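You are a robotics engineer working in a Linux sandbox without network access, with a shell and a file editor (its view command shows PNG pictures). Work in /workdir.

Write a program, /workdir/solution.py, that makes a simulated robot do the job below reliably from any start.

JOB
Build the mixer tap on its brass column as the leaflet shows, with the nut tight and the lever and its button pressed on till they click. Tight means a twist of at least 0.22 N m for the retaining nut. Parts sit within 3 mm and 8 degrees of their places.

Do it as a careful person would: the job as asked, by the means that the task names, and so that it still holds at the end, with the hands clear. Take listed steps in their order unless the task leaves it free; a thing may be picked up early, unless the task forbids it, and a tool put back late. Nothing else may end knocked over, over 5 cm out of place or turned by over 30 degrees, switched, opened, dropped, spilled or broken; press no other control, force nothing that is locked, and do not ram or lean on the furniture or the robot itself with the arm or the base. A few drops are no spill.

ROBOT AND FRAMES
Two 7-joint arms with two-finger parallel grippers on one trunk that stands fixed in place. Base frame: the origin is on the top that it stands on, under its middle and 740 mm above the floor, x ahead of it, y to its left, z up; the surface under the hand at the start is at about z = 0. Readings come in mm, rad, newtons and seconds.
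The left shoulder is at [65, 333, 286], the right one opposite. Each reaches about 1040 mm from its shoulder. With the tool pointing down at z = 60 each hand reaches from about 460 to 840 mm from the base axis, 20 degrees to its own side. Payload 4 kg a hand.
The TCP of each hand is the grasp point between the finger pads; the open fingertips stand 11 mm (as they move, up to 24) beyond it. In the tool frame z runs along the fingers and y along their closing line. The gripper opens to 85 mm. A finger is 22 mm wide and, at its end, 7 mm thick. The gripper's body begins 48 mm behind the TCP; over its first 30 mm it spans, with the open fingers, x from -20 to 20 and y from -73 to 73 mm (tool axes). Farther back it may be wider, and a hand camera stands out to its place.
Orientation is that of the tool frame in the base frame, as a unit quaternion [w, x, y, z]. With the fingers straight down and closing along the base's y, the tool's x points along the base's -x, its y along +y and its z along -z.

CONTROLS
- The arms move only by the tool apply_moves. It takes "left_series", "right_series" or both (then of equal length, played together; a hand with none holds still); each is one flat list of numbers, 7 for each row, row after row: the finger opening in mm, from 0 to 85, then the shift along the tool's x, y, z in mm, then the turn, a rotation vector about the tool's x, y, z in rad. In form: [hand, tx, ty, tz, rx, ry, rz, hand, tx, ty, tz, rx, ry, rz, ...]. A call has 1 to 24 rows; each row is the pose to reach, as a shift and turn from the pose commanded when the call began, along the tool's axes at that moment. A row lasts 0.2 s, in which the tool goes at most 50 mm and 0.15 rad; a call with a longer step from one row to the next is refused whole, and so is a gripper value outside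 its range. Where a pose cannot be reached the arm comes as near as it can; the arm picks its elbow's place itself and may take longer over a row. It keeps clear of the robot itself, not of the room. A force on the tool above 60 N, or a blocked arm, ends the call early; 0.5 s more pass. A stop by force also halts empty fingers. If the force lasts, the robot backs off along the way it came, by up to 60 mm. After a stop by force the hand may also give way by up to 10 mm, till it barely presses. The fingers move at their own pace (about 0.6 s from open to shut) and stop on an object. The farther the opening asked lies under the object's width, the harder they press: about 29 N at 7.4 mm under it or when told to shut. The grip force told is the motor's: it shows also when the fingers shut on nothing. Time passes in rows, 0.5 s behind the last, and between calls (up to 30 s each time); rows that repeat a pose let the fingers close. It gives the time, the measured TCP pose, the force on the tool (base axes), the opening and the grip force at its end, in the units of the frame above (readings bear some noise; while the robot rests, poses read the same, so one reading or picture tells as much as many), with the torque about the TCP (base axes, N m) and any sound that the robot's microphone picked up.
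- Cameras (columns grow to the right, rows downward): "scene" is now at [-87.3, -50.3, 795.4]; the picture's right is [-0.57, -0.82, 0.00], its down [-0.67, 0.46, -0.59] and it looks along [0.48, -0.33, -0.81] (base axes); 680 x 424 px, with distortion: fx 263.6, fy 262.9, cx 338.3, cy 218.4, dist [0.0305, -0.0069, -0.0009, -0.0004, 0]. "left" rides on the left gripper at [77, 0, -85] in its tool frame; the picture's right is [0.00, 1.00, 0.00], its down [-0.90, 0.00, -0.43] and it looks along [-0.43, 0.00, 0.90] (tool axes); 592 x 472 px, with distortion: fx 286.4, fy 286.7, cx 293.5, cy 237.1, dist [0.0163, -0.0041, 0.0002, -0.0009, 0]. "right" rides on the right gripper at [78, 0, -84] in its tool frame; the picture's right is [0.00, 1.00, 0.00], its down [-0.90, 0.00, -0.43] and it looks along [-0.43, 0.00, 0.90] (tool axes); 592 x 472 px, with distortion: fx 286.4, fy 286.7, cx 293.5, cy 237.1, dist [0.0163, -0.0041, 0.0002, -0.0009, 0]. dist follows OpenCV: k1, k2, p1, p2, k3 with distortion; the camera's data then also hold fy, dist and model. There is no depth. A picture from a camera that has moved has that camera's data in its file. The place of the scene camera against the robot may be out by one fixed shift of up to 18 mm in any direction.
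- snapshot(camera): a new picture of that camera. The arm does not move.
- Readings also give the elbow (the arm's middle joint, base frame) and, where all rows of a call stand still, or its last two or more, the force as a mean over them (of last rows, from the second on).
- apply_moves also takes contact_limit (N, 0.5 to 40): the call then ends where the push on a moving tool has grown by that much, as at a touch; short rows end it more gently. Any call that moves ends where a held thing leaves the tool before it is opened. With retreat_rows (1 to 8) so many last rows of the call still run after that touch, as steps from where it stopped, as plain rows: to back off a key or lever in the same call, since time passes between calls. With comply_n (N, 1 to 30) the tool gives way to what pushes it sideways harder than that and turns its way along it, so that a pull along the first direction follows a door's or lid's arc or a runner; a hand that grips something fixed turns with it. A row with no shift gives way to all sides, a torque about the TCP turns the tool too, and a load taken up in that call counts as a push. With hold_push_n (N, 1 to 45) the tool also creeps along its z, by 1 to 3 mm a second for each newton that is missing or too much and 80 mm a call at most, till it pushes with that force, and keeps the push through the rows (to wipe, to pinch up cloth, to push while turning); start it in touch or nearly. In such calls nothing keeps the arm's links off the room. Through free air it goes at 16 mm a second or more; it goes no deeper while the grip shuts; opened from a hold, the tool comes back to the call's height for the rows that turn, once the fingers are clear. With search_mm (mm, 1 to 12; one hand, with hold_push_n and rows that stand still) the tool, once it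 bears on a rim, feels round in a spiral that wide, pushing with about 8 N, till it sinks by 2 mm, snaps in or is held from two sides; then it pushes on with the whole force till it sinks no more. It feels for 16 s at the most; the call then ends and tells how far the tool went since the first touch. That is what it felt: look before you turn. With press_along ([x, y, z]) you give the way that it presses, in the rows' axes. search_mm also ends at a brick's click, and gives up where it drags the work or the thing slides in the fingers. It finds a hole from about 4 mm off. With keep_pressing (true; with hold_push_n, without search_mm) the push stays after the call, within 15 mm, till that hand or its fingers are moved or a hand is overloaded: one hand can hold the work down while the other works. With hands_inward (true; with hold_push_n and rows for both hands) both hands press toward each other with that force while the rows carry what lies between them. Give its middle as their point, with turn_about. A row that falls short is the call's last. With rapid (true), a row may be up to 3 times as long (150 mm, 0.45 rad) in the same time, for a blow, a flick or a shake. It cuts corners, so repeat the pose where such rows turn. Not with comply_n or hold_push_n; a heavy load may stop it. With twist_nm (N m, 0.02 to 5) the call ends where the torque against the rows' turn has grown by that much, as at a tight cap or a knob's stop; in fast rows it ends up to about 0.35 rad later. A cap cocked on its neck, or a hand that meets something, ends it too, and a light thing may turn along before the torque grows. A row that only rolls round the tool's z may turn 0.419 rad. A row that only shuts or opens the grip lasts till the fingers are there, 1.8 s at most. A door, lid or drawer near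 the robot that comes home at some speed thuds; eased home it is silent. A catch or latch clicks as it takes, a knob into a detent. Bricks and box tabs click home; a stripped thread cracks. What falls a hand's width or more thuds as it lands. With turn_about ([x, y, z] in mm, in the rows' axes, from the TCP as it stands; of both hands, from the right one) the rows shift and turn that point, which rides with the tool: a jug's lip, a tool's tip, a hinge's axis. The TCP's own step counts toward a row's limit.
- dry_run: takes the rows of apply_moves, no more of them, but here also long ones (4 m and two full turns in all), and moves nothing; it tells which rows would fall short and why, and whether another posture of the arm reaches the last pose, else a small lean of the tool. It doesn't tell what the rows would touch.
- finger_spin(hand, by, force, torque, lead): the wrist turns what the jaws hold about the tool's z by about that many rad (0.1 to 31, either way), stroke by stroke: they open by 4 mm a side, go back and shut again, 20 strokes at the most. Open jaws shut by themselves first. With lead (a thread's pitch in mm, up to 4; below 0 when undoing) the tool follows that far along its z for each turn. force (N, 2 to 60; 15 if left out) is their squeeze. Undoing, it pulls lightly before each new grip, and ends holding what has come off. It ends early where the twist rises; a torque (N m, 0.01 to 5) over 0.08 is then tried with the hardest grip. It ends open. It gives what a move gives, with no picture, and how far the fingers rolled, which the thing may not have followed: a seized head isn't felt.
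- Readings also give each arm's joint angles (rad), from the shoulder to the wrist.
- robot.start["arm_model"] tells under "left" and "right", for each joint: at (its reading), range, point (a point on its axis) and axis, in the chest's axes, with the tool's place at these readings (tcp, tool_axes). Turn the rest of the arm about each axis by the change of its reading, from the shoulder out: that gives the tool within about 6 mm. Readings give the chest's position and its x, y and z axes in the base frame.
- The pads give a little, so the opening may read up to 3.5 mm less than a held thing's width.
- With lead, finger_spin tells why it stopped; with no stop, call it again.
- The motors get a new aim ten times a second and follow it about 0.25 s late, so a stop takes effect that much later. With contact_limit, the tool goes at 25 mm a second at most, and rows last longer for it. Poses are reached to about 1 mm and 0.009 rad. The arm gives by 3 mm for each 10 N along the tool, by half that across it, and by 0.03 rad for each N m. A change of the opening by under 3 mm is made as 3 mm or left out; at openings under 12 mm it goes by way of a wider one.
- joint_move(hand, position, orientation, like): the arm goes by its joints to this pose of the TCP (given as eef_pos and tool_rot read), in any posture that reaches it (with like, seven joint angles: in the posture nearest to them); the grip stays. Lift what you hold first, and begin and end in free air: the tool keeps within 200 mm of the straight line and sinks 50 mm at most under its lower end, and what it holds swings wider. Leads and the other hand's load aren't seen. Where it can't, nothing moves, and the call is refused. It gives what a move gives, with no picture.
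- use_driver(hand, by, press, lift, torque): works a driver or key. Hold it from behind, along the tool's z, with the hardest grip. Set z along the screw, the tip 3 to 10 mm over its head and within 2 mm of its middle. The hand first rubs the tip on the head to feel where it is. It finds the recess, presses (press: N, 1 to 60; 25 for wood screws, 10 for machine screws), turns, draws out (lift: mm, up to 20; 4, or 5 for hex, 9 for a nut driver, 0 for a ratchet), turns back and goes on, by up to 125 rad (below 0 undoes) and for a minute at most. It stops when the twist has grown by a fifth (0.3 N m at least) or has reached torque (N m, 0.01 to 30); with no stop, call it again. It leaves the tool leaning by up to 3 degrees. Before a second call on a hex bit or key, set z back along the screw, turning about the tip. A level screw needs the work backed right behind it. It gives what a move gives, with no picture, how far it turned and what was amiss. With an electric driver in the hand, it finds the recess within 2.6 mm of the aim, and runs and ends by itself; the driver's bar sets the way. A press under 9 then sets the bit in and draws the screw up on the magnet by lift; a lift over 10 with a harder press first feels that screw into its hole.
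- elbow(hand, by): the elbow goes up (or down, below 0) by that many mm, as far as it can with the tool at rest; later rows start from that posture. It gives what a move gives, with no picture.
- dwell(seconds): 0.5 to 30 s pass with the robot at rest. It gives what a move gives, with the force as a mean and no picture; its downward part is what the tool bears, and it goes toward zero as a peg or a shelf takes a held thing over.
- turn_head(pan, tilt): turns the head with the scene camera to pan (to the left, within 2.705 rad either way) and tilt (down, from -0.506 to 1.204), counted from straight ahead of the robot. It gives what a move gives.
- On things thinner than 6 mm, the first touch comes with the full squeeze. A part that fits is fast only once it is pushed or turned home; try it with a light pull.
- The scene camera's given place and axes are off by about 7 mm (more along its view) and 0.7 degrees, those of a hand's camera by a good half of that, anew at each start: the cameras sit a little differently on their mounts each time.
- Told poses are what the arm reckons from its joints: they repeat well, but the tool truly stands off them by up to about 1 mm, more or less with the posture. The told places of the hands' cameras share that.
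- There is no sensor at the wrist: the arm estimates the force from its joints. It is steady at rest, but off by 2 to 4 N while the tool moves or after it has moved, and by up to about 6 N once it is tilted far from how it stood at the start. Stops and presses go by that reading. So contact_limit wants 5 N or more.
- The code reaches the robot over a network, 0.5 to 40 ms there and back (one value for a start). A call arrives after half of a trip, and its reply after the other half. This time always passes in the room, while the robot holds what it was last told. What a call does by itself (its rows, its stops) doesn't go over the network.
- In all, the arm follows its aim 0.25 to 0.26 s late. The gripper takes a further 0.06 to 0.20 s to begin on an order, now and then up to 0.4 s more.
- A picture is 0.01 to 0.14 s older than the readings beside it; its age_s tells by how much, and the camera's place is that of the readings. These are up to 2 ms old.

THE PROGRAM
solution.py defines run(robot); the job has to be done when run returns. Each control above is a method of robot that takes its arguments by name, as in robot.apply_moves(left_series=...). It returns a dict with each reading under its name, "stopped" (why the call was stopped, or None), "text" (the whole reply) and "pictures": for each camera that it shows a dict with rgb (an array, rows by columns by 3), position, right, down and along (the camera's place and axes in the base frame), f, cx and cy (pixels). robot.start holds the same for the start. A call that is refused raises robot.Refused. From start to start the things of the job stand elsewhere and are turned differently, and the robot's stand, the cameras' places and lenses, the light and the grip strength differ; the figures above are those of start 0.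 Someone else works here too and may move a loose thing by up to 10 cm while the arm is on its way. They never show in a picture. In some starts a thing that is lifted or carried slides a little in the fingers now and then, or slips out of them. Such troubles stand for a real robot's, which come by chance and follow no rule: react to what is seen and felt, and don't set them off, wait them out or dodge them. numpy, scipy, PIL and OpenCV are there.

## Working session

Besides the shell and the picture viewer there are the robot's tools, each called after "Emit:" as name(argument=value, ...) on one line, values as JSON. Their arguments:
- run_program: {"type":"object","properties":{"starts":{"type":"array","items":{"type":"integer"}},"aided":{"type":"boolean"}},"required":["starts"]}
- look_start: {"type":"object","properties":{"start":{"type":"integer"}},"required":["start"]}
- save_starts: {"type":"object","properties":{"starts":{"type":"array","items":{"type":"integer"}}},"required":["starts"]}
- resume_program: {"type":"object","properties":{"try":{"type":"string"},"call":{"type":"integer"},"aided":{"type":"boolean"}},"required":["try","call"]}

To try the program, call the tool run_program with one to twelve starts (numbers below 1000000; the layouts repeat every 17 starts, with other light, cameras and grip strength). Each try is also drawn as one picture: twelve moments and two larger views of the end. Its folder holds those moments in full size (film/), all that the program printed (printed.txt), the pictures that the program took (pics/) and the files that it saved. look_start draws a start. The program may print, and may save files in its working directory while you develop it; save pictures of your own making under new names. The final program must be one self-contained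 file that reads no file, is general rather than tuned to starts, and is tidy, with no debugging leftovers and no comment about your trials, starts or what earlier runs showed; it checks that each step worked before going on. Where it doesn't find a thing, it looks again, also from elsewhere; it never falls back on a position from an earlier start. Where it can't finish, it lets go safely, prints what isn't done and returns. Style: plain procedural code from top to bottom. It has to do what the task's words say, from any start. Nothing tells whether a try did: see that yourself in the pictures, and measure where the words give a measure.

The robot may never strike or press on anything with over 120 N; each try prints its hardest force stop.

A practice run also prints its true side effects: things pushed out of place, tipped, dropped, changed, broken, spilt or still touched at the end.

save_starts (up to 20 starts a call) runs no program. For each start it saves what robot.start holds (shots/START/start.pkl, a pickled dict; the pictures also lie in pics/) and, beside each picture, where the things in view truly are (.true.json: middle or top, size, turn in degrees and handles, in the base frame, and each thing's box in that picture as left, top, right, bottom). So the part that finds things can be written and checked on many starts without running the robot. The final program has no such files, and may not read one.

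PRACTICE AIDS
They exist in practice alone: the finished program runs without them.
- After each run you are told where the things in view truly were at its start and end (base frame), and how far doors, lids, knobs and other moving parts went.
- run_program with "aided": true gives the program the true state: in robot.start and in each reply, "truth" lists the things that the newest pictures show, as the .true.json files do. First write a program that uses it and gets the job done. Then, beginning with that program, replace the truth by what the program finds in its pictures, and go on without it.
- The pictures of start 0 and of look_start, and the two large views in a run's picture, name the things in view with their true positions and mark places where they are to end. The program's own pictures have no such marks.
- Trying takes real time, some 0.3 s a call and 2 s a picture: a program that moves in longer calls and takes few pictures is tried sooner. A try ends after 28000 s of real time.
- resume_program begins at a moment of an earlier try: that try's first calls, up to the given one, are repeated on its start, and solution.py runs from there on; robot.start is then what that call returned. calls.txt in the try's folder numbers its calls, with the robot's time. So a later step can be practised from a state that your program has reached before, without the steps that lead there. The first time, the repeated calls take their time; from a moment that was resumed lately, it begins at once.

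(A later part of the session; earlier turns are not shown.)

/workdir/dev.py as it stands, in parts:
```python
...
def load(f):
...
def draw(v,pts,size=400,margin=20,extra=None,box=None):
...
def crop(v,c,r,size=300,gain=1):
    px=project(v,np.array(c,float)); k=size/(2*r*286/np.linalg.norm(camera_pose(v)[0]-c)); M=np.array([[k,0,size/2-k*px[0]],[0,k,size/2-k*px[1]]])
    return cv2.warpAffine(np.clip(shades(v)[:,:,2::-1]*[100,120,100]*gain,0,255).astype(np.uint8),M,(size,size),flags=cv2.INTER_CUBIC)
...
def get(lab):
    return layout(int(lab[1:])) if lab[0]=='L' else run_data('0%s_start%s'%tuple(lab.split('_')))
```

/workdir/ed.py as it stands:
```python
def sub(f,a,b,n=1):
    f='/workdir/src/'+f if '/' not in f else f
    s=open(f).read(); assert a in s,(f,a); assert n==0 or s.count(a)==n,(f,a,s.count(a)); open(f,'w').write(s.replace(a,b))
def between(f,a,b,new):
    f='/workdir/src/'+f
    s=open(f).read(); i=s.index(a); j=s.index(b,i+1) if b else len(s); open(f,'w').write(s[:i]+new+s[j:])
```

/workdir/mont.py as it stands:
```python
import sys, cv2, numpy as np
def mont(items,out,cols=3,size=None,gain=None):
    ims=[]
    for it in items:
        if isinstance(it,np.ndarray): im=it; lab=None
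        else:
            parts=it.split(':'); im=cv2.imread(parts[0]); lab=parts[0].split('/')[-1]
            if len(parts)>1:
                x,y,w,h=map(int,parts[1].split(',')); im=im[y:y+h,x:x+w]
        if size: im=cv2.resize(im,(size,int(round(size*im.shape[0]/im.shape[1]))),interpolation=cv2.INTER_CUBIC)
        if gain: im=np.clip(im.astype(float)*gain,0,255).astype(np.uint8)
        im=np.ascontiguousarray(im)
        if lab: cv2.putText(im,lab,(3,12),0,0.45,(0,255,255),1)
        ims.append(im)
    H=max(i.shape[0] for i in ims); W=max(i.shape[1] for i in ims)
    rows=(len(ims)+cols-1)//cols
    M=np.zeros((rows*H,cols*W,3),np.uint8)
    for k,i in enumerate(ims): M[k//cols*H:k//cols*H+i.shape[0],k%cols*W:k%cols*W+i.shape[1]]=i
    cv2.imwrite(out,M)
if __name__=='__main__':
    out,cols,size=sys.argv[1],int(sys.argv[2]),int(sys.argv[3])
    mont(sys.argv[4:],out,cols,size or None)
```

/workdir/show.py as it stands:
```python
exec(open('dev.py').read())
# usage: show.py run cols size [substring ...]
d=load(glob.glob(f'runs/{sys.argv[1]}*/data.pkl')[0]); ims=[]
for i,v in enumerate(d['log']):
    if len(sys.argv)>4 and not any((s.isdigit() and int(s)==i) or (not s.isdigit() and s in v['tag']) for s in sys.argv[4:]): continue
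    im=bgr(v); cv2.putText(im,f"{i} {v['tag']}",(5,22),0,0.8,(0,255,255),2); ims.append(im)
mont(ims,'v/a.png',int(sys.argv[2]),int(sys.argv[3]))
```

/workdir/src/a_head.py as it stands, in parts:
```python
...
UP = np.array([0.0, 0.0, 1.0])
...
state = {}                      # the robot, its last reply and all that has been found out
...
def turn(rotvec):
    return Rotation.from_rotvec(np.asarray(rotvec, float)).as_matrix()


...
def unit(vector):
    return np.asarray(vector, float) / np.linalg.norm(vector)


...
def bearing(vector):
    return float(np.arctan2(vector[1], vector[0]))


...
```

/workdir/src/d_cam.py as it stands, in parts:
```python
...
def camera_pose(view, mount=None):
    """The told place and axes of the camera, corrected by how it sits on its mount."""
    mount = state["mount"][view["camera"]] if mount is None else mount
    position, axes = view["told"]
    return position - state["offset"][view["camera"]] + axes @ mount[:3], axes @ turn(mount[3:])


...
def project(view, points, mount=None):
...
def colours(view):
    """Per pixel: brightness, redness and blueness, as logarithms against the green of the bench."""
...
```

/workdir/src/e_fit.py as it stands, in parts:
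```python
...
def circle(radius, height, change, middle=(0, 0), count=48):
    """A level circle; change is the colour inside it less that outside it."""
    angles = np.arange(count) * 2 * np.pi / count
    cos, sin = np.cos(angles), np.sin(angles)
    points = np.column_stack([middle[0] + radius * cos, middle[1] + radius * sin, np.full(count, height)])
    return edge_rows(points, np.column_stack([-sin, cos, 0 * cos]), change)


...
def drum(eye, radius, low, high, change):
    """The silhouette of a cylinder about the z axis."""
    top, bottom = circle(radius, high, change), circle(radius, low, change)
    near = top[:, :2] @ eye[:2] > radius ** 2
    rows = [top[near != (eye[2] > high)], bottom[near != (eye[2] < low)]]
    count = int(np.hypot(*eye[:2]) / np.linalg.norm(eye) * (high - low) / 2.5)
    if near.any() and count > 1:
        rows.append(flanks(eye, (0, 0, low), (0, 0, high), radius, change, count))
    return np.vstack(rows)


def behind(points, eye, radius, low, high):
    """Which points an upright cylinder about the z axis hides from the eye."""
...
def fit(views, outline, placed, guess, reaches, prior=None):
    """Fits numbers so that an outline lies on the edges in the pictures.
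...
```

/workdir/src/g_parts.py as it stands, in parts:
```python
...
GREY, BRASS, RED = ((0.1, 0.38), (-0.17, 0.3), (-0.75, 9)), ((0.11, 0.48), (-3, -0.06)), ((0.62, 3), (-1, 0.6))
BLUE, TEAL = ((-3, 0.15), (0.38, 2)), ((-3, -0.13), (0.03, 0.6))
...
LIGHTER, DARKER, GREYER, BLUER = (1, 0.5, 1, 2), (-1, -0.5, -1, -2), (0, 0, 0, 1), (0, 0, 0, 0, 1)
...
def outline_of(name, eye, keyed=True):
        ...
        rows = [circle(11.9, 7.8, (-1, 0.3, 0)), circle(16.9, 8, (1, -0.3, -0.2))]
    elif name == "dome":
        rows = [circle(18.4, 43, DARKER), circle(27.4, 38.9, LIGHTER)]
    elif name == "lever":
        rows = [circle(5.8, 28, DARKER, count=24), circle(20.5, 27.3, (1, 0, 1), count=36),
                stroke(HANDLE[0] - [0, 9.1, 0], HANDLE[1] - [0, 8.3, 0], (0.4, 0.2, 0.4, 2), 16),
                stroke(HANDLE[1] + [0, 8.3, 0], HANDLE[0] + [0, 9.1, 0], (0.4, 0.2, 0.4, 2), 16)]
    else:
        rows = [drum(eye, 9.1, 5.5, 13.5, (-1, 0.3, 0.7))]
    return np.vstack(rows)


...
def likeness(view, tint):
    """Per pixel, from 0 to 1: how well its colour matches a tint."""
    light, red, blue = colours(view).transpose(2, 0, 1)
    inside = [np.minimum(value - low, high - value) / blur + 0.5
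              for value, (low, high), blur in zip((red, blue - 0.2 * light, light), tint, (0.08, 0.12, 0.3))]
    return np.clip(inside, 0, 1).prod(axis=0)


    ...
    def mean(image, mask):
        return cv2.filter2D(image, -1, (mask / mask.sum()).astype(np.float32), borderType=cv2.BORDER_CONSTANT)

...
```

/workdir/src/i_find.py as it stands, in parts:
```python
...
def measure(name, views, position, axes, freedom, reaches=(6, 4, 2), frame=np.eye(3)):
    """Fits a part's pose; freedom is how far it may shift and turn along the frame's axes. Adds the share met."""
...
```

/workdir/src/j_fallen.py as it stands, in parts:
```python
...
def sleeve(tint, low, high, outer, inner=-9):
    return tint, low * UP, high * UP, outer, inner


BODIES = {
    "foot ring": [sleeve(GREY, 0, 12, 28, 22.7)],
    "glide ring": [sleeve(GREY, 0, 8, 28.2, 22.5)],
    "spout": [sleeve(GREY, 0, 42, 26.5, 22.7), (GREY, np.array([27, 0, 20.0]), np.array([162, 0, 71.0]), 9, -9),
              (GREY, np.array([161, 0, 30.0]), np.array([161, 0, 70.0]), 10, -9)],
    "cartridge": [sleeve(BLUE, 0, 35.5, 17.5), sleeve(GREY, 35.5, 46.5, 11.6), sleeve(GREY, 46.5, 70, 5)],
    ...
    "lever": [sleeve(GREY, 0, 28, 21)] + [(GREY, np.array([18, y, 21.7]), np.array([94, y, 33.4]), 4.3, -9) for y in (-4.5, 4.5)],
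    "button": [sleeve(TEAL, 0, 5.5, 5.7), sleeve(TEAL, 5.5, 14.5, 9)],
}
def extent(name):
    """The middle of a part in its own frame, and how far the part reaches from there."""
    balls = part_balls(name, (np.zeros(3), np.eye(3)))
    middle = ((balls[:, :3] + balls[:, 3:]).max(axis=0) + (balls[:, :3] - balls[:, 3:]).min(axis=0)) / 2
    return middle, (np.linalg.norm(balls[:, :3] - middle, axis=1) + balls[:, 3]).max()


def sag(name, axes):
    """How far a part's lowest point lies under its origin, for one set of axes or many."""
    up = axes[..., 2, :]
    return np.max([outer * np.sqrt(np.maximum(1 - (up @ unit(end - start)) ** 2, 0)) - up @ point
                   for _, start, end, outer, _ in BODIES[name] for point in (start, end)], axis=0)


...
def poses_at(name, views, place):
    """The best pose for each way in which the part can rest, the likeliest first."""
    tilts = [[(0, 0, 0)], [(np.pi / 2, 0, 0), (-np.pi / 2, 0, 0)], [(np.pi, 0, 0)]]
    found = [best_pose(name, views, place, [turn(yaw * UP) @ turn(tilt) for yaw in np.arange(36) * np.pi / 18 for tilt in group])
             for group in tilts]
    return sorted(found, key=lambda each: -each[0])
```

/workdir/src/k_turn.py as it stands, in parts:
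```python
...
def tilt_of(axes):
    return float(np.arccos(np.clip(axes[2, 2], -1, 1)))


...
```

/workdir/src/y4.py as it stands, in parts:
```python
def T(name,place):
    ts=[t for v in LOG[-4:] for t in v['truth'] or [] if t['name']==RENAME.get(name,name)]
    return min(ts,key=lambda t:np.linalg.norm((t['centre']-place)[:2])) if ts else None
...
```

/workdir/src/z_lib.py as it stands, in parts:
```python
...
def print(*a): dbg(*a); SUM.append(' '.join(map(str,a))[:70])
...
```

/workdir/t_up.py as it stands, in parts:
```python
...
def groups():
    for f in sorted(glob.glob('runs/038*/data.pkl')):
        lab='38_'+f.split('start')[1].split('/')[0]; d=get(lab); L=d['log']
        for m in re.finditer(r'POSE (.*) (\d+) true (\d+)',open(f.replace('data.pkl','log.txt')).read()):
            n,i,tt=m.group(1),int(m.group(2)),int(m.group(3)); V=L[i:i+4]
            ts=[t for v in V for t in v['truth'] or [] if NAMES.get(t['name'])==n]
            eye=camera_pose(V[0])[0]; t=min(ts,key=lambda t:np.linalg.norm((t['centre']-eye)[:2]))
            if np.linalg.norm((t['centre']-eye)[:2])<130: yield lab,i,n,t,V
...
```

View /workdir/v/a.png

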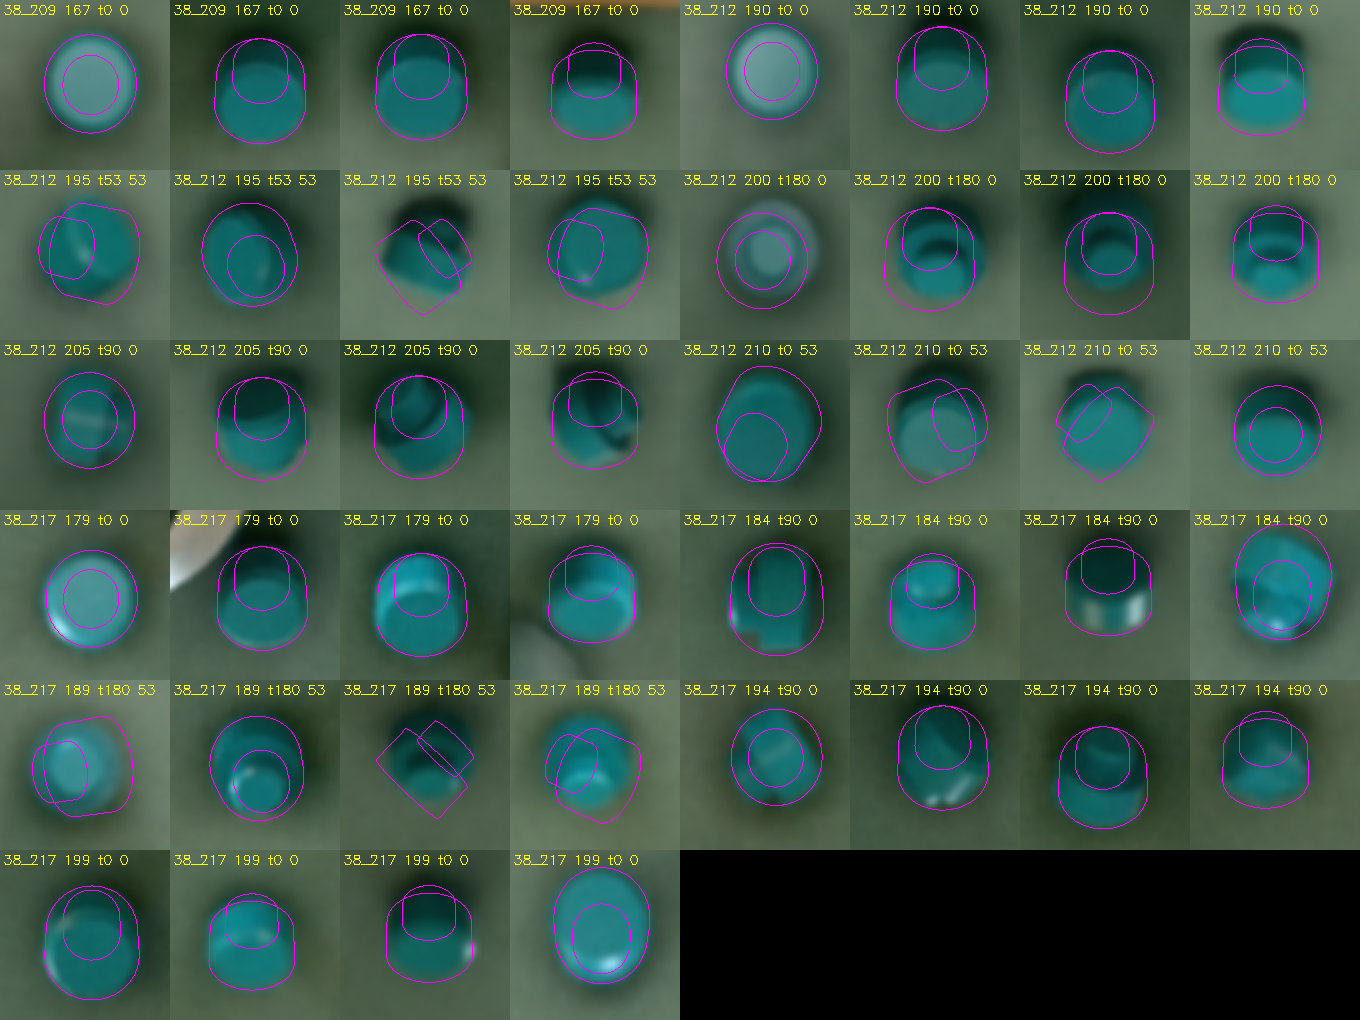

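```bash
cd /workdir && python3 - <<'E'
from ed import *
sub('e_fit.py','''    near = top[:, :2] @ eye[:2] > radius ** 2
    rows''','''    top[:, 3:6] *= np.sign(eye[2] - high)
    bottom[:, 3:6] *= np.sign(eye[2] - low)
    near = top[:, :2] @ eye[:2] > radius ** 2
    rows''')
E
export OMP_NUM_THREADS=1; time python3 t_up3.py
```

```text
38_209 167 0 -85.0 ['0: 0.98 0.64 y0', '53: 0.54 0.40 y89', '90: 0.51 0.36 y33', '180: 0.33 0.22 y0'] 0.4 [237, 179, 181, 238]
38_212 190 0 74.0 ['0: 0.76 0.54 y0', '53: 0.54 0.36 y19', '90: 0.52 0.37 y-31', '180: 0.30 0.20 y-0'] 0.5 [247, 192, 189, 249]
38_212 195 53 155.0 ['0: 0.52 0.34 y0', '53: 0.51 0.37 y57', '90: 0.45 0.34 y3', '180: 0.44 0.30 y-0'] 0.5 [246, 191, 247, 193]
38_212 200 180 -13.0 ['0: 0.38 0.21 y0', '53: 0.38 0.20 y-119', '90: 0.40 0.23 y96', '180: 0.66 0.37 y-0'] 0.4 [248, 191, 192, 249]
38_212 205 90 124.0 ['0: 0.42 0.28 y0', '53: 0.44 0.29 y89', '90: 0.60 0.35 y32', '180: 0.41 0.28 y-0'] 0.4 [246, 190, 190, 252]
38_212 210 0 -33.0 ['0: 0.63 0.37 y0', '53: 0.49 0.38 y42', '90: 0.58 0.39 y-152', '180: 0.41 0.30 y0'] 0.4 [189, 191, 249, 249]
38_217 179 0 53.0 ['0: 0.80 0.61 y0', '53: 0.55 0.38 y-62', '90: 0.53 0.34 y87', '180: 0.32 0.24 y0'] 0.4 [238, 181, 181, 241]
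38_217 184 90 -21.0 ['0: 0.56 0.34 y0', '53: 0.52 0.35 y-122', '90: 0.64 0.43 y-113', '180: 0.25 0.17 y0'] 0.4 [181, 236, 242, 235]
38_217 189 180 24.0 ['0: 0.23 0.14 y0', '53: 0.37 0.25 y2', '90: 0.34 0.22 y118', '180: 0.84 0.59 y0'] 0.4 [237, 181, 240, 239]
38_217 194 90 -35.0 ['0: 0.54 0.38 y0', '53: 0.45 0.34 y-66', '90: 0.66 0.46 y-125', '180: 0.27 0.18 y0'] 0.4 [236, 180, 180, 240]
38_217 199 0 -169.0 ['0: 0.78 0.55 y0', '53: 0.60 0.45 y-115', '90: 0.53 0.39 y28', '180: 0.29 0.20 y-0'] 0.5 [181, 237, 241, 238]
real	0m11.593s
user	0m11.319s
sys	0m0.264s
```

View /workdir/v/a.png

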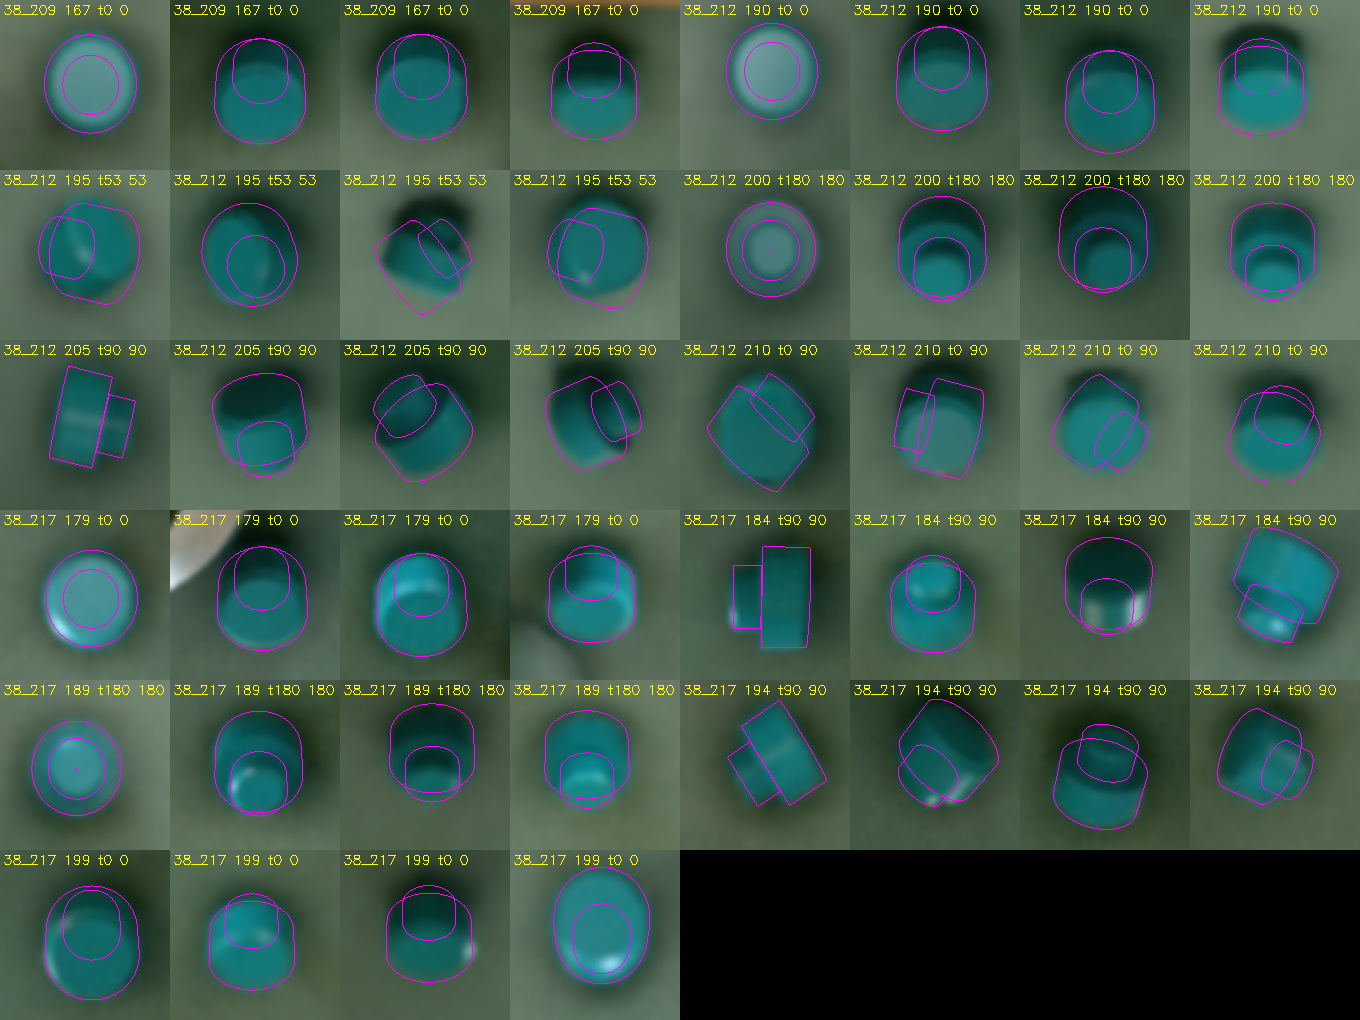

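```bash
cd /workdir && cat > t_up4.py <<'E'
exec(open('t_up.py').read())
G=[]
for lab,i,n,t,V in groups():
    if n=='button':
        for v in V: colours(v)
        G.append((lab,i,t,V,dict(state)))
_sh=shades.__wrapped__
MODE=[0]
@lru_cache(200)
def sh2(view,mode):
    S=_sh(view).copy()
    hue=S[...,:3]/(S[...,:3].mean(2,keepdims=True)+0.1)
    if mode==1: S[...,4]=0.5*cv2.GaussianBlur(likeness(view,TEAL),(0,0),0.8)
    if mode==2: S[...,4]=0.5*(hue[...,2]-hue[...,0])
    if mode==3: S[...,4]=0.7*(S[...,2]-S[...,0])
    return S
def shades(v): return sh2(v,MODE[0])
def tryfit(V,c,tilt,yaw,P):
    R,lo,hi,r=P; ch=(-1,0.3,0.7) if MODE[0]==0 else (0,0,0,0,1)
    def bout(eye):
        head,stub=drum(eye,R,lo,hi,ch),drum(eye,r,0,lo,ch)
        def free(rows,*b): return rows[~behind(2*rows[:,:3]-eye,eye,*b)]
        return np.vstack([free(head,r-0.2,0,lo-0.1),free(stub,R+0.2,lo-0.2,hi+0.2)])
    BODIES['button']=[sleeve(TEAL,0,lo,r),sleeve(TEAL,lo,hi,R)]
    mid=np.array([0,0,7.5])
    A=turn(yaw*UP)@turn([0,tilt,0]); p=c-A@mid; p[2]=sag('button',A)
    def placed(x,v):
        B=turn(x[2]*UP)@A
        return p+A@mid-B@mid+[x[0],x[1],0],B,None
    x,met=fit(V,bout,placed,np.zeros(3),(4,2),[30,30,0.3 if 0<tilt<3 else 1e-4])
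    return met,placed(x,None)
def ev(P,show=False,only=False):
    M=[]
    for lab,i,t,V,st in G:
        state.update(st); c=np.array(t['centre'],float)+[1,1,0]; k=int(np.argmin(np.abs(np.array([0,53,90,180])-t['tilt']))); y0=np.radians(t['yaw']-90)
        if only: M.append(tryfit(V,c,(0,0.93,np.pi/2,np.pi)[k],y0,P)[0]); continue
        S=[max(tryfit(V,c,tilt,y,P)[0] for y in np.arange(12 if 0<tilt<3 else 1)*np.pi/6) for tilt in(0,0.93,np.pi/2,np.pi)]
        M.append(S[k]-max(S[:k]+S[k+1:]))
        if show: print('  ',lab,i,t['tilt'],np.round(S,2))
    return np.round(M,2)
for mode in range(4):
    MODE[0]=mode; P=[9.1,5.5,13.5,5.7]; best=ev(P,only=True).mean()
    for it in range(2):
        for j in range(4):
            for d in(-0.8,-0.3,0.3,0.8):
                Q=list(P); Q[j]+=d; s=ev(Q,only=True).mean()
                if s>best: best,P=s,Q
    print(mode,np.round(P,1),round(best,2),ev(P),flush=True)
E
export OMP_NUM_THREADS=1; time python3 t_up4.py
```

```text
0 [ 8.8  4.7 13.5  5.2] 0.78 [0.16 0.13 0.07 0.25 0.25 0.24 0.13 0.09 0.4  0.26 0.12]
1 [10.2  4.4 13.5  6.8] 0.59 [ 0.01  0.27 -0.11  0.22 -0.1   0.03  0.25 -0.1   0.45  0.    0.22]
2 [ 9.1  4.9 13.2  5.4] 0.7 [ 0.21  0.12  0.05  0.23 -0.02  0.17  0.13 -0.01  0.31  0.07  0.18]
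3 [ 8.8  5.  13.5  4.9] 0.8 [0.2  0.12 0.18 0.21 0.28 0.18 0.17 0.11 0.32 0.23 0.22]
real	0m44.473s
user	0m43.888s
sys	0m0.572s
```

```bash
cd /workdir && python3 - <<'E'
from ed import *
sub('g_parts.py','''        rows = [drum(eye, 9.1, 5.5, 13.5, (-1, 0.3, 0.7))]
''','''        head, stub = drum(eye, 8.8, 5, 13.5, (-1, 0, 1)), drum(eye, 5, 0, 5, (-1, 0, 1))
        rows = [head[~behind(2 * head[:, :3] - eye, eye, 4.8, 0, 4.9)], stub[~behind(2 * stub[:, :3] - eye, eye, 9, 4.8, 13.7)]]
''')
sub('j_fallen.py','[sleeve(TEAL, 0, 5.5, 5.7), sleeve(TEAL, 5.5, 14.5, 9)]','[sleeve(TEAL, 0, 5, 5), sleeve(TEAL, 5, 14, 9)]')
E
cat > t_up5.py <<'E'
exec(open('t_up.py').read())
ims=[]
for lab,i,n,t,V in groups():
    if n not in('nut','dome') or t['tilt']!=90: continue
    c=np.array(t['centre'],float)
    s,p,A=poses_at(n,V,c)[0]; mid=p+A@extent(n)[0]
    out=[]
    for y in (bearing(A[:,2]),bearing(-A[:,2])):
        B=turn(y*UP)@turn([0,np.pi/2,0]); q=mid-B@extent(n)[0]; q[2]=sag(n,B)
        W=[v for v in V if unit(camera_pose(v)[0]-q)@B[:,2]>0.35]
        out.append((round(np.degrees(y)),[(round(float(unit(camera_pose(v)[0]-q)@B[:,2]),2),round(measure(n,[v],q,B,[2,2,0.5,0.01,0.01,0.1],(4,2))[2],2)) for v in W]))
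    print(lab,i,n,t['yaw']-90,out)
    for w in V: ims.append(crop(w,c,45,200))
mont(ims,'v/a.png',8,170)
E
export OMP_NUM_THREADS=1; time python3 t_up5.py
```

```text
38_207 26 dome -241.0 [(115, [(0.58, 0.32)]), (-65, [(0.6, 0.22)])]
38_209 26 nut -94.0 [(85, [(0.58, 0.72), (0.4, 0.76)]), (-95, [(0.45, 0.22)])]
38_212 43 dome -6.0 [(170, [(0.79, 0.27)]), (-10, [])]
38_212 53 dome -85.0 [(96, [(0.47, 0.38), (0.39, 0.28)]), (-84, [(0.77, 0.3)])]
38_217 42 dome 25.0 [(23, [(0.63, 0.27)]), (-157, [(0.51, 0.22), (0.58, 0.3)])]
38_217 52 dome -132.0 [(-133, [(0.63, 0.26)]), (47, [(0.68, 0.3)])]
real	0m27.935s
user	0m27.414s
sys	0m0.512s
```

View /workdir/v/a.png

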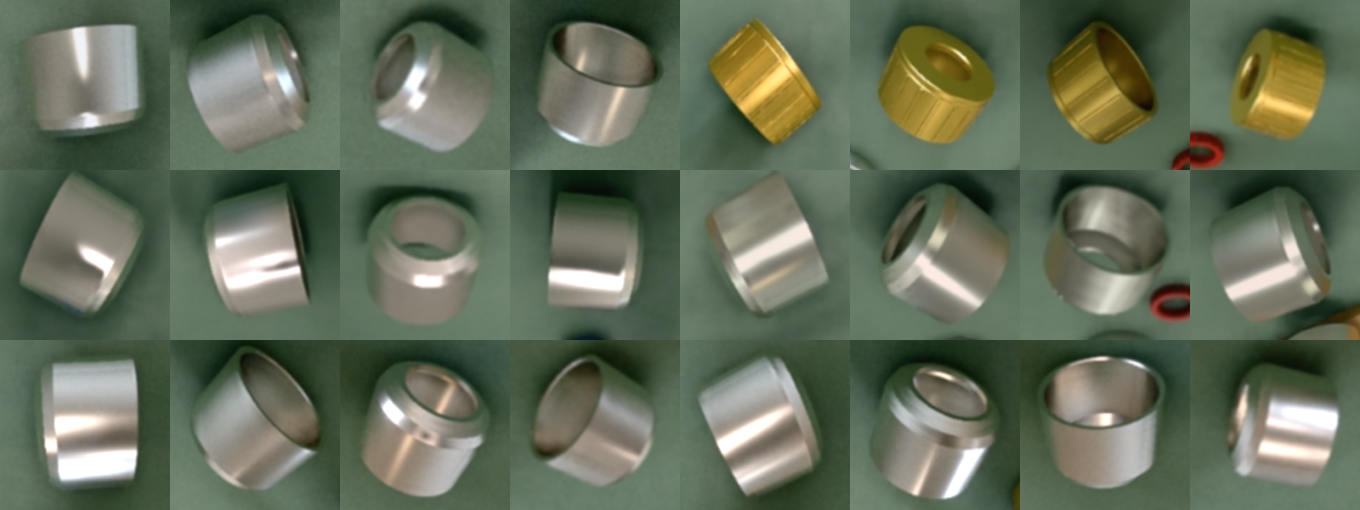

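```bash
cd /workdir && cat > t_up6.py <<'E'
exec(open('t_up.py').read())
shades=lru_cache(200)(shades.__wrapped__)
CH={GREY:GREYER,BRASS:(1,0.3,-1),TEAL:(-1,0,1)}
def shape(S,eye):
    rows=[]
    for one in S:
        tint,low,high,outer,inner=one
        edge=drum(eye,outer,low,high,CH[tint])
        for other in S:
            if other is not one: edge=edge[~behind(2*edge[:,:3]-eye,eye,other[3]-0.2,other[1]+0.1,other[2]-0.1)]
        rows.append(edge)
    for height,inner,sign in((S[0][1],S[0][4],-1),(S[-1][2],S[-1][4],1)):
        if inner>0 and sign*(eye[2]-height)>0.3*np.linalg.norm(eye): rows.append(circle(inner,height,sign*np.array([-1,-1,-1.])))
    return np.vstack(rows)
G=[]
for lab,i,n,t,V in groups():
    if n in('nut','dome'):
        for v in V: colours(v)
        G.append((lab,i,n,t,V,dict(state)))
def tryfit(n,S,V,c,tilt,yaw):
    mid=extent(n)[0]; A=turn(yaw*UP)@turn([0,tilt,0]); p=c-A@mid; p[2]=sag(n,A)
    def placed(x,v):
        B=turn(x[2]*UP)@A
        return p+A@mid-B@mid+[x[0],x[1],0],B,None
    x,met=fit(V,lambda eye:shape(S,eye),placed,np.zeros(3),(8,5,3,2),[30,30,0.3 if 0<tilt<3 else 1e-4])
    return met,placed(x,None)
SH={'nut':[(BRASS,0,15,25.5,22),(BRASS,15,29.5,25.5,12.4)],'dome':[(GREY,0,35,29,26.5),(GREY,35,39,27.3,0),(GREY,39,43,22.5,18.4)]}
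for lab,i,n,t,V,st in G:
    state.update(st); c=np.array(t['centre'],float)+[1,1,0]; t0=time.time()
    R=[(tryfit(n,SH[n],V,c,tilt,y),tilt) for tilt in(0,np.pi/2,np.pi) for y in np.arange(12 if 0<tilt<3 else 1)*np.pi/6]
    R.sort(key=lambda r:-r[0][0]); out=[]
    for (m,(p,A,_)),tilt in R:
        if not any(A[:,2]@B[:,2]>0.8 for _,B in out): out.append((m,A))
    print(lab,i,n,t['tilt'],t['yaw']-90,[(round(m,2),tilt_of(A),round(np.degrees(bearing(A[:,2])))) for m,A in out[:3]],round(time.time()-t0,1))
E
export OMP_NUM_THREADS=1; time python3 t_up6.py
```

```text
38_207 21 dome 0 -244.0 [(0.53, 0, 0), (0.11, 90, -154), (0.1, 90, 64)] 0.6
38_207 26 dome 90 -241.0 [(0.25, 90, 120), (0.16, 90, -55), (0.16, 90, 4)] 0.6
38_209 21 nut 0 -220.0 [(0.87, 0, 0), (0.47, 180, 0), (0.19, 90, 31)] 0.6
38_209 26 nut 90 -94.0 [(0.64, 90, 86), (0.61, 90, -95), (0.21, 90, 147)] 0.6
38_212 21 nut 0 -151.0 [(0.7, 0, 0), (0.4, 180, 0), (0.14, 90, 122)] 0.6
38_212 38 dome 0 -163.0 [(0.55, 0, 0), (0.11, 90, -53), (0.1, 90, 179)] 0.6
38_212 43 dome 90 -6.0 [(0.25, 90, 168), (0.18, 90, -6), (0.13, 90, 117)] 0.6
38_212 48 dome 180 -9.0 [(0.31, 180, 0), (0.17, 90, 120), (0.14, 90, 64)] 0.6
38_212 53 dome 90 -85.0 [(0.25, 90, -85), (0.23, 90, 95), (0.18, 90, 180)] 0.6
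38_212 58 dome 0 67.0 [(0.45, 0, 0), (0.1, 90, -31), (0.09, 90, -152)] 0.6
38_217 21 nut 0 -216.0 [(0.83, 0, 0), (0.49, 180, 0), (0.15, 90, -8)] 0.6
38_217 37 dome 0 32.0 [(0.64, 0, 0), (0.12, 90, 94), (0.11, 90, -146)] 0.6
38_217 42 dome 90 25.0 [(0.23, 90, -154), (0.21, 90, 29), (0.16, 90, -32)] 0.7
38_217 47 dome 180 -220.0 [(0.35, 180, 0), (0.16, 90, 121), (0.15, 90, -31)] 0.6
38_217 52 dome 90 -132.0 [(0.26, 90, -129), (0.22, 90, 51), (0.19, 90, 154)] 0.6
real	0m16.974s
user	0m16.335s
sys	0m0.347s
```

```bash
cd /workdir && cat > t_up7.py <<'E'
src=open('t_up6.py').read(); exec(src[:src.index('for lab,i,n,t,V,st in G:\n    state.update(st); c')])
ims=[]
for lab,i,n,t,V,st in G:
    if t['tilt']!=90: continue
    state.update(st); c=np.array(t['centre'],float)
    m,(p,A,_)=max((tryfit(n,SH[n],V,c,np.pi/2,y) for y in np.arange(12)*np.pi/6),key=lambda r:r[0])
    for v in V:
        rows=shape(SH[n],A.T@(camera_pose(v)[0]-p)); px=project(v,c)
        im=draw(v,p+rows[:,:3]@A.T,340,box=(px,42*286/np.linalg.norm(camera_pose(v)[0]-c))); cv2.putText(im,f"{lab} {i} {np.degrees(bearing(A[:,2])):.0f}",(3,14),0,0.5,(0,255,255),1); ims.append(im)
mont(ims,'v/a.png',6,250)
E
export OMP_NUM_THREADS=1; time python3 t_up7.py
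```

```text
real	0m13.670s
user	0m12.412s
sys	0m0.397s
```

View /workdir/v/a.png

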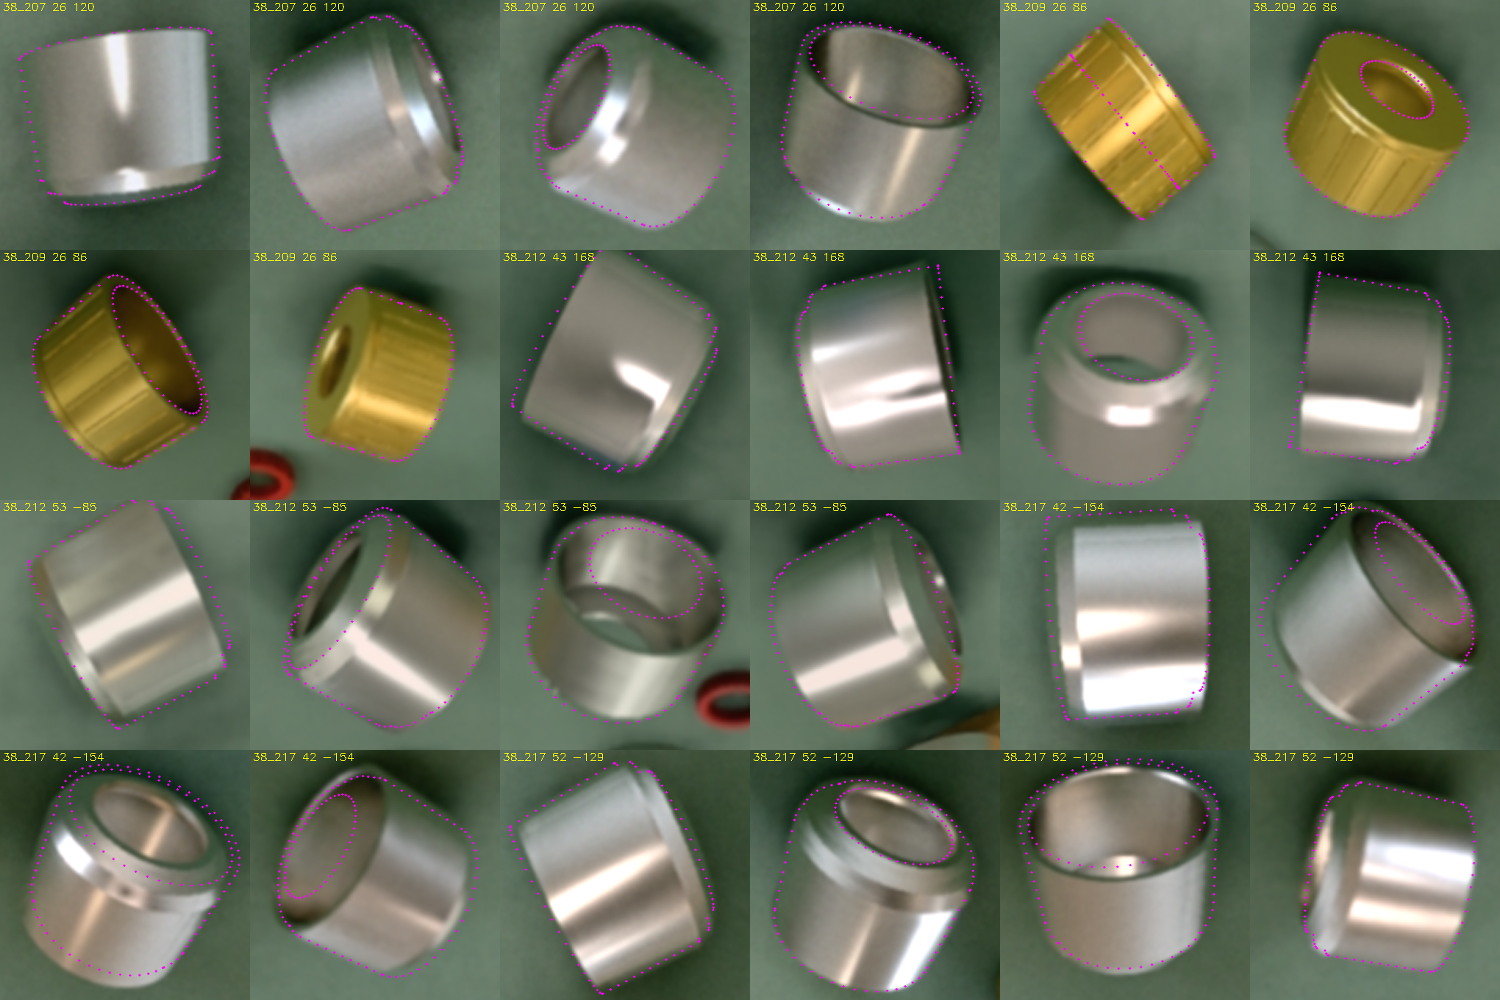

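```bash
cd /workdir && cat > t_x.py <<'E'
exec(open('dev.py').read())
d=get('37_1005'); L=d['log']
print([(i,v['tag'],v['call']) for i,v in enumerate(L)][:90])
import json
print({t['name'] for f in glob.glob('shots/*/pics/*.true.json')+glob.glob('shots/*/*.true.json') for t in (lambda j:j if isinstance(j,list) else j.get('things',[]))(json.load(open(f)))})
E
python3 t_x.py; grep -v "^  STOP" runs/037_start1005/log.txt | cut -c1-140 | head -60; ls runs/037_start1005
```

```text
[(0, '', 0), (1, '', 0), (2, '', 0), (3, 'cal', 11), (4, 'cal', 15), (5, 'cal', 19), (6, 'cal', 23), (7, 'cal', 27), (8, 'cal', 31), (9, 'cal', 35), (10, 'cal', 42), (11, 'cal', 46), (12, 'cal', 50), (13, 'cal', 54), (14, 'cal', 59), (15, 'cal', 63), (16, 'cal', 67), (17, '', 72), (18, '', 76), (19, '', 81), (20, '', 84), (21, '', 89), (22, '', 92), (23, '', 95), (24, '', 99), (25, '', 102), (26, '', 106), (27, '', 110), (28, 'foot ring inspect', 113), (29, 'foot ring hover', 116), (30, 'foot ring inspect', 121), (31, 'foot ring hover', 125), (32, 'foot ring inspect', 129), (33, 'foot ring hover', 132), (34, 'foot ring left', 148), (35, 'glide ring inspect', 151), (36, 'glide ring hover', 154), (37, 'glide ring left', 167), (38, 'spout inspect', 173), (39, 'spout hover', 176), (40, 'spout inspect', 182), (41, 'spout hover', 185), (42, 'spout held', 195), (43, 'spout held', 203), (44, 'spout left', 209), (45, 'spout yaw', 212), (46, 'glide ring inspect', 218), (47, 'glide ring hover', 221), (48, 'glide ring inspect', 233), (49, 'glide ring inspect', 236), (50, 'glide ring inspect', 239), (51, 'glide ring inspect', 243), (52, 'glide ring inspect', 249), (53, 'glide ring hover', 252), (54, 'glide ring inspect', 256), (55, 'glide ring hover', 259), (56, 'glide ring inspect', 263), (57, 'glide ring inspect',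 266), (58, 'glide ring inspect', 271), (59, 'glide ring inspect', 274), (60, 'glide ring inspect', 278), (61, '', 281), (62, '', 284), (63, '', 288), (64, '', 291), (65, '', 294), (66, '', 298), (67, '', 303), (68, '', 307), (69, '', 310), (70, '', 313), (71, '', 317), (72, 'glide ring inspect', 321), (73, 'glide ring inspect', 324), (74, 'glide ring inspect', 327), (75, 'glide ring inspect', 331), (76, 'glide ring inspect', 334), (77, 'glide ring inspect', 337), (78, 'glide ring inspect', 340), (79, 'glide ring inspect', 343), (80, '', 349), (81, '', 353), (82, '', 356), (83, '', 360), (84, '', 364), (85, '', 369), (86, '', 372), (87, '', 375), (88, '', 379), (89, '', 385)]
{'swivel spout', 'cover button', 'foot ring', 'mixer cartridge', 'spout rest', 'filter housing', 'glide ring', 'cover dome', 'retaining nut', 'stained cartridge', 'limiter ring', 'filter cartridge', 'leaflet', 'tap lever'}
plate 3.0 [ 392.5 -145.    20. ]
cal left 7 [ 384.6 -135.     0. ] 0.98 [ 0.9 -0.6  1.5]
untwist left [ 0.8  0.   0.8  1.8 -0.   1.4  0.1]
cal right 7 [ 384.7 -135.1    0. ] 0.97 [-1.  -2.9  1.6]
== foot ring call 110 t 157.3 q3 1.112
 inspect foot ring [150.  23.   0.] ['0.49 [150.  23.]']
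 plan right True 0.3 tilt 0.0 [-0. -0. 21.]
 hover [-0.2  1.5 -0. ] 0.64
 footness [-1.9 -3.2 -0.6 -1.3] -5.8
Trying again, since that ring is not the foot ring.
 inspect foot ring [ 146. -433.    0.] ['0.52 [ 145. -432.]']
 plan right True 4.0 tilt 0.5 [ 3. -3. 24.]
 hover [ 3.5 -3.5 -0. ] 0.65
 footness [-3.2 -2.3 -1.1 -1.7] -6.8
Trying again, since that ring is not the foot ring.
 inspect foot ring [ 175. -144.    0.] ['0.50 [ 175. -144.]']
 plan right True 1.7 tilt 0.2 [ 0.  1. 23.]
 hover [-0.  0. -0.] 0.96
 footness [0.9 1.4 3.9 3.2] 6.4
 shut 57.7
 lowered False -0.1
== glide ring call 148 t 218.1 q3 0.796
 inspect glide ring [150.  23.   0.] ['1.00 [150.  23.]']
 plan right True 1.3 tilt 0.0 [-0. -0. 21.]
 hover [0.2 0.4 0. ] 1.0
 footness [-2.5 -2.1 -0.9 -1.2] -6.1
 shut 56.8
 lowered False -0.1
== spout call 167 t 248.6 q3 0.36
 room []
 inspect spout [243. 146.   7.] ['0.70 [244. 147.]']
 plan left True 15.6 tilt 0.22 [101.   0.  59.]
 hover [-0.2  1.4 -1.8] 0.45
Trying again, since a finger met something beside the spout.
 inspect spout [244. 147.   7.] ['0.62 [244. 147.]']
 plan left True 16.2 tilt 0.03 [57.  0. 43.]
 hover [-1.5  0.1 -1.2] 0.71
 shut 21.2
  hub [ 1.  -0.5] [1.2 7.2] 0.41
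  hub [1.  5.8] [-8.1 -1. ] 0.37
  lag -2.6
 lowered True -0.1
 spout yaw 0.1 0.85 []
== glide ring call 212 t 342.5 q3 0.621
untwist left [ 0.8  0.   0.8  1.7 -0.   1.4  0.1]
 inspect glide ring [ 145. -432.   -0.] ['0.99 [ 145. -432.]']
 plan right True 4.3 tilt 0.4 [ 1. -1. 24.]
 hover [ 0.2 -0.1  0. ] 1.0
 footness [-2.5 -2.2 -1.1 -1.4] -6.5
 shut 56.0
Trying again, since the right arm was stopped on its way: stopped in row 16 (right hand): the held thing left the tool; the commanded pose i
 inspect glide ring [ 384. -139.    0.] []
 inspect glide ring [150.  23.   0.] []
 inspect glide ring [ 145. -432.   -0.] []
 inspect glide ring [ 174. -145.   -0.] []
untwist right [ 1.9 -0.2  1.7  1.8  0.2  1.4 -0.1]
 inspect glide ring [ 438. -292.    0.] ['0.42 [ 426. -308.]']
 plan right True 0.1 tilt 0.0 [-0.  0. 21.]
 hover [ 0.9 -0.2 -0. ] 0.07
Trying again, since the glide ring is no longer where it was.
calls.txt
data.pkl
film
film.png
log.txt
pics
printed.txt
solution.py
```

```bash
cd /workdir && grep -l "filter housing" shots/*/pics/*.true.json shots/*/*.true.json 2>/dev/null | head -20; f=$(grep -l "filter housing" shots/*/pics/*.true.json shots/*/*.true.json 2>/dev/null | head -1); python3 -c "
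import json,sys
j=json.load(open('$f'))
for t in (j if isinstance(j,list) else j['things']): print(t)
" | cut -c1-250; python3 show.py 037_start1005 4 400 61 62 63 64 65 66 67 68 69 70 71 48
```

```text
shots/14/pics/000_left.true.json
shots/14/pics/000_right.true.json
shots/14/pics/000_scene.true.json
shots/201/pics/000_left.true.json
shots/201/pics/000_right.true.json
shots/201/pics/000_scene.true.json
shots/207/pics/000_left.true.json
shots/207/pics/000_right.true.json
shots/207/pics/000_scene.true.json
shots/213/pics/000_left.true.json
shots/213/pics/000_right.true.json
shots/213/pics/000_scene.true.json
shots/218/pics/000_left.true.json
shots/218/pics/000_right.true.json
shots/218/pics/000_scene.true.json
shots/230/pics/000_left.true.json
shots/230/pics/000_right.true.json
shots/230/pics/000_scene.true.json
shots/241/pics/000_left.true.json
shots/241/pics/000_right.true.json
{'name': 'foot ring', 'centre': [154.0, -558.0, 6.0], 'size': [57.0, 57.0, 12.0], 'yaw': -124.0, 'tilt': 0, 'foot_top_z': [0.0, 12.0]}
{'name': 'glide ring', 'centre': [161.0, -251.0, 4.0], 'size': [56.0, 56.0, 8.0], 'yaw': 88.0, 'tilt': 0, 'foot_top_z': [0.0, 8.0]}
{'name': 'swivel spout', 'centre': [330.0, -172.0, 32.0], 'size': [53.0, 199.0, 79.0], 'yaw': 32.0, 'tilt': 9, 'foot_top_z': [-22.0, 86.0], 'box': [55, -5, 101, 21]}
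{'name': 'glide ring', 'centre': [421.0, -983.0, 4.0], 'size': [56.0, 56.0, 8.0], 'yaw': -86.0, 'tilt': 0, 'foot_top_z': [0.0, 8.0]}
{'name': 'mixer cartridge', 'centre': [321.0, -427.0, 35.0], 'size': [35.0, 39.0, 70.0], 'yaw': 99.0, 'tilt': 0, 'foot_top_z': [0.0, 70.0]}
{'name': 'limiter ring', 'centre': [236.0, -524.0, 5.0], 'size': [33.0, 33.0, 9.0], 'yaw': -4.0, 'tilt': 0, 'foot_top_z': [0.0, 9.0]}
{'name': 'cover dome', 'centre': [189.0, -732.0, 22.0], 'size': [58.0, 58.0, 43.0], 'yaw': 156.0, 'tilt': 0, 'foot_top_z': [0.0, 43.0]}
{'name': 'retaining nut', 'centre': [304.0, -776.0, 15.0], 'size': [51.0, 51.0, 30.0], 'yaw': 7.0, 'tilt': 0, 'foot_top_z': [0.0, 30.0]}
{'name': 'tap lever', 'centre': [445.0, -780.0, 17.0], 'size': [42.0, 116.0, 34.0], 'yaw': 3.0, 'tilt': 0, 'foot_top_z': [0.0, 34.0]}
{'name': 'cover button', 'centre': [300.0, -695.0, 8.0], 'size': [18.0, 18.0, 15.0], 'yaw': 60.0, 'tilt': 0, 'foot_top_z': [0.0, 15.0]}
{'name': 'filter cartridge', 'centre': [355.0, 105.0, 48.0], 'size': [36.0, 36.0, 95.0], 'yaw': 50.0, 'tilt': 0, 'foot_top_z': [0.0, 95.0], 'box': [401, -4, 439, 11]}
{'name': 'filter cartridge', 'centre': [285.0, 35.0, 48.0], 'size': [36.0, 36.0, 95.0], 'yaw': 25.0, 'tilt': 0, 'foot_top_z': [0.0, 95.0]}
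{'name': 'filter housing', 'centre': [395.0, 297.0, 93.0], 'size': [58.0, 58.0, 118.0], 'yaw': -90.0, 'tilt': 0, 'foot_top_z': [34.0, 152.0], 'box': [579, 7, 594, 60]}
{'name': 'filter cartridge', 'centre': [255.0, 125.0, 48.0], 'size': [36.0, 36.0, 95.0], 'yaw': 0.0, 'tilt': 0, 'foot_top_z': [0.0, 95.0]}
{'name': 'stained cartridge', 'centre': [395.0, 297.0, 82.0], 'size': [36.0, 36.0, 95.0], 'yaw': -10.0, 'tilt': 0, 'foot_top_z': [34.0, 129.0]}
{'name': 'spout rest', 'centre': [377.0, -276.0, 23.0], 'size': [70.0, 215.0, 46.0], 'yaw': -27.0, 'tilt': 0, 'foot_top_z': [0.0, 46.0], 'box': [-9, -6, 174, 93]}
```

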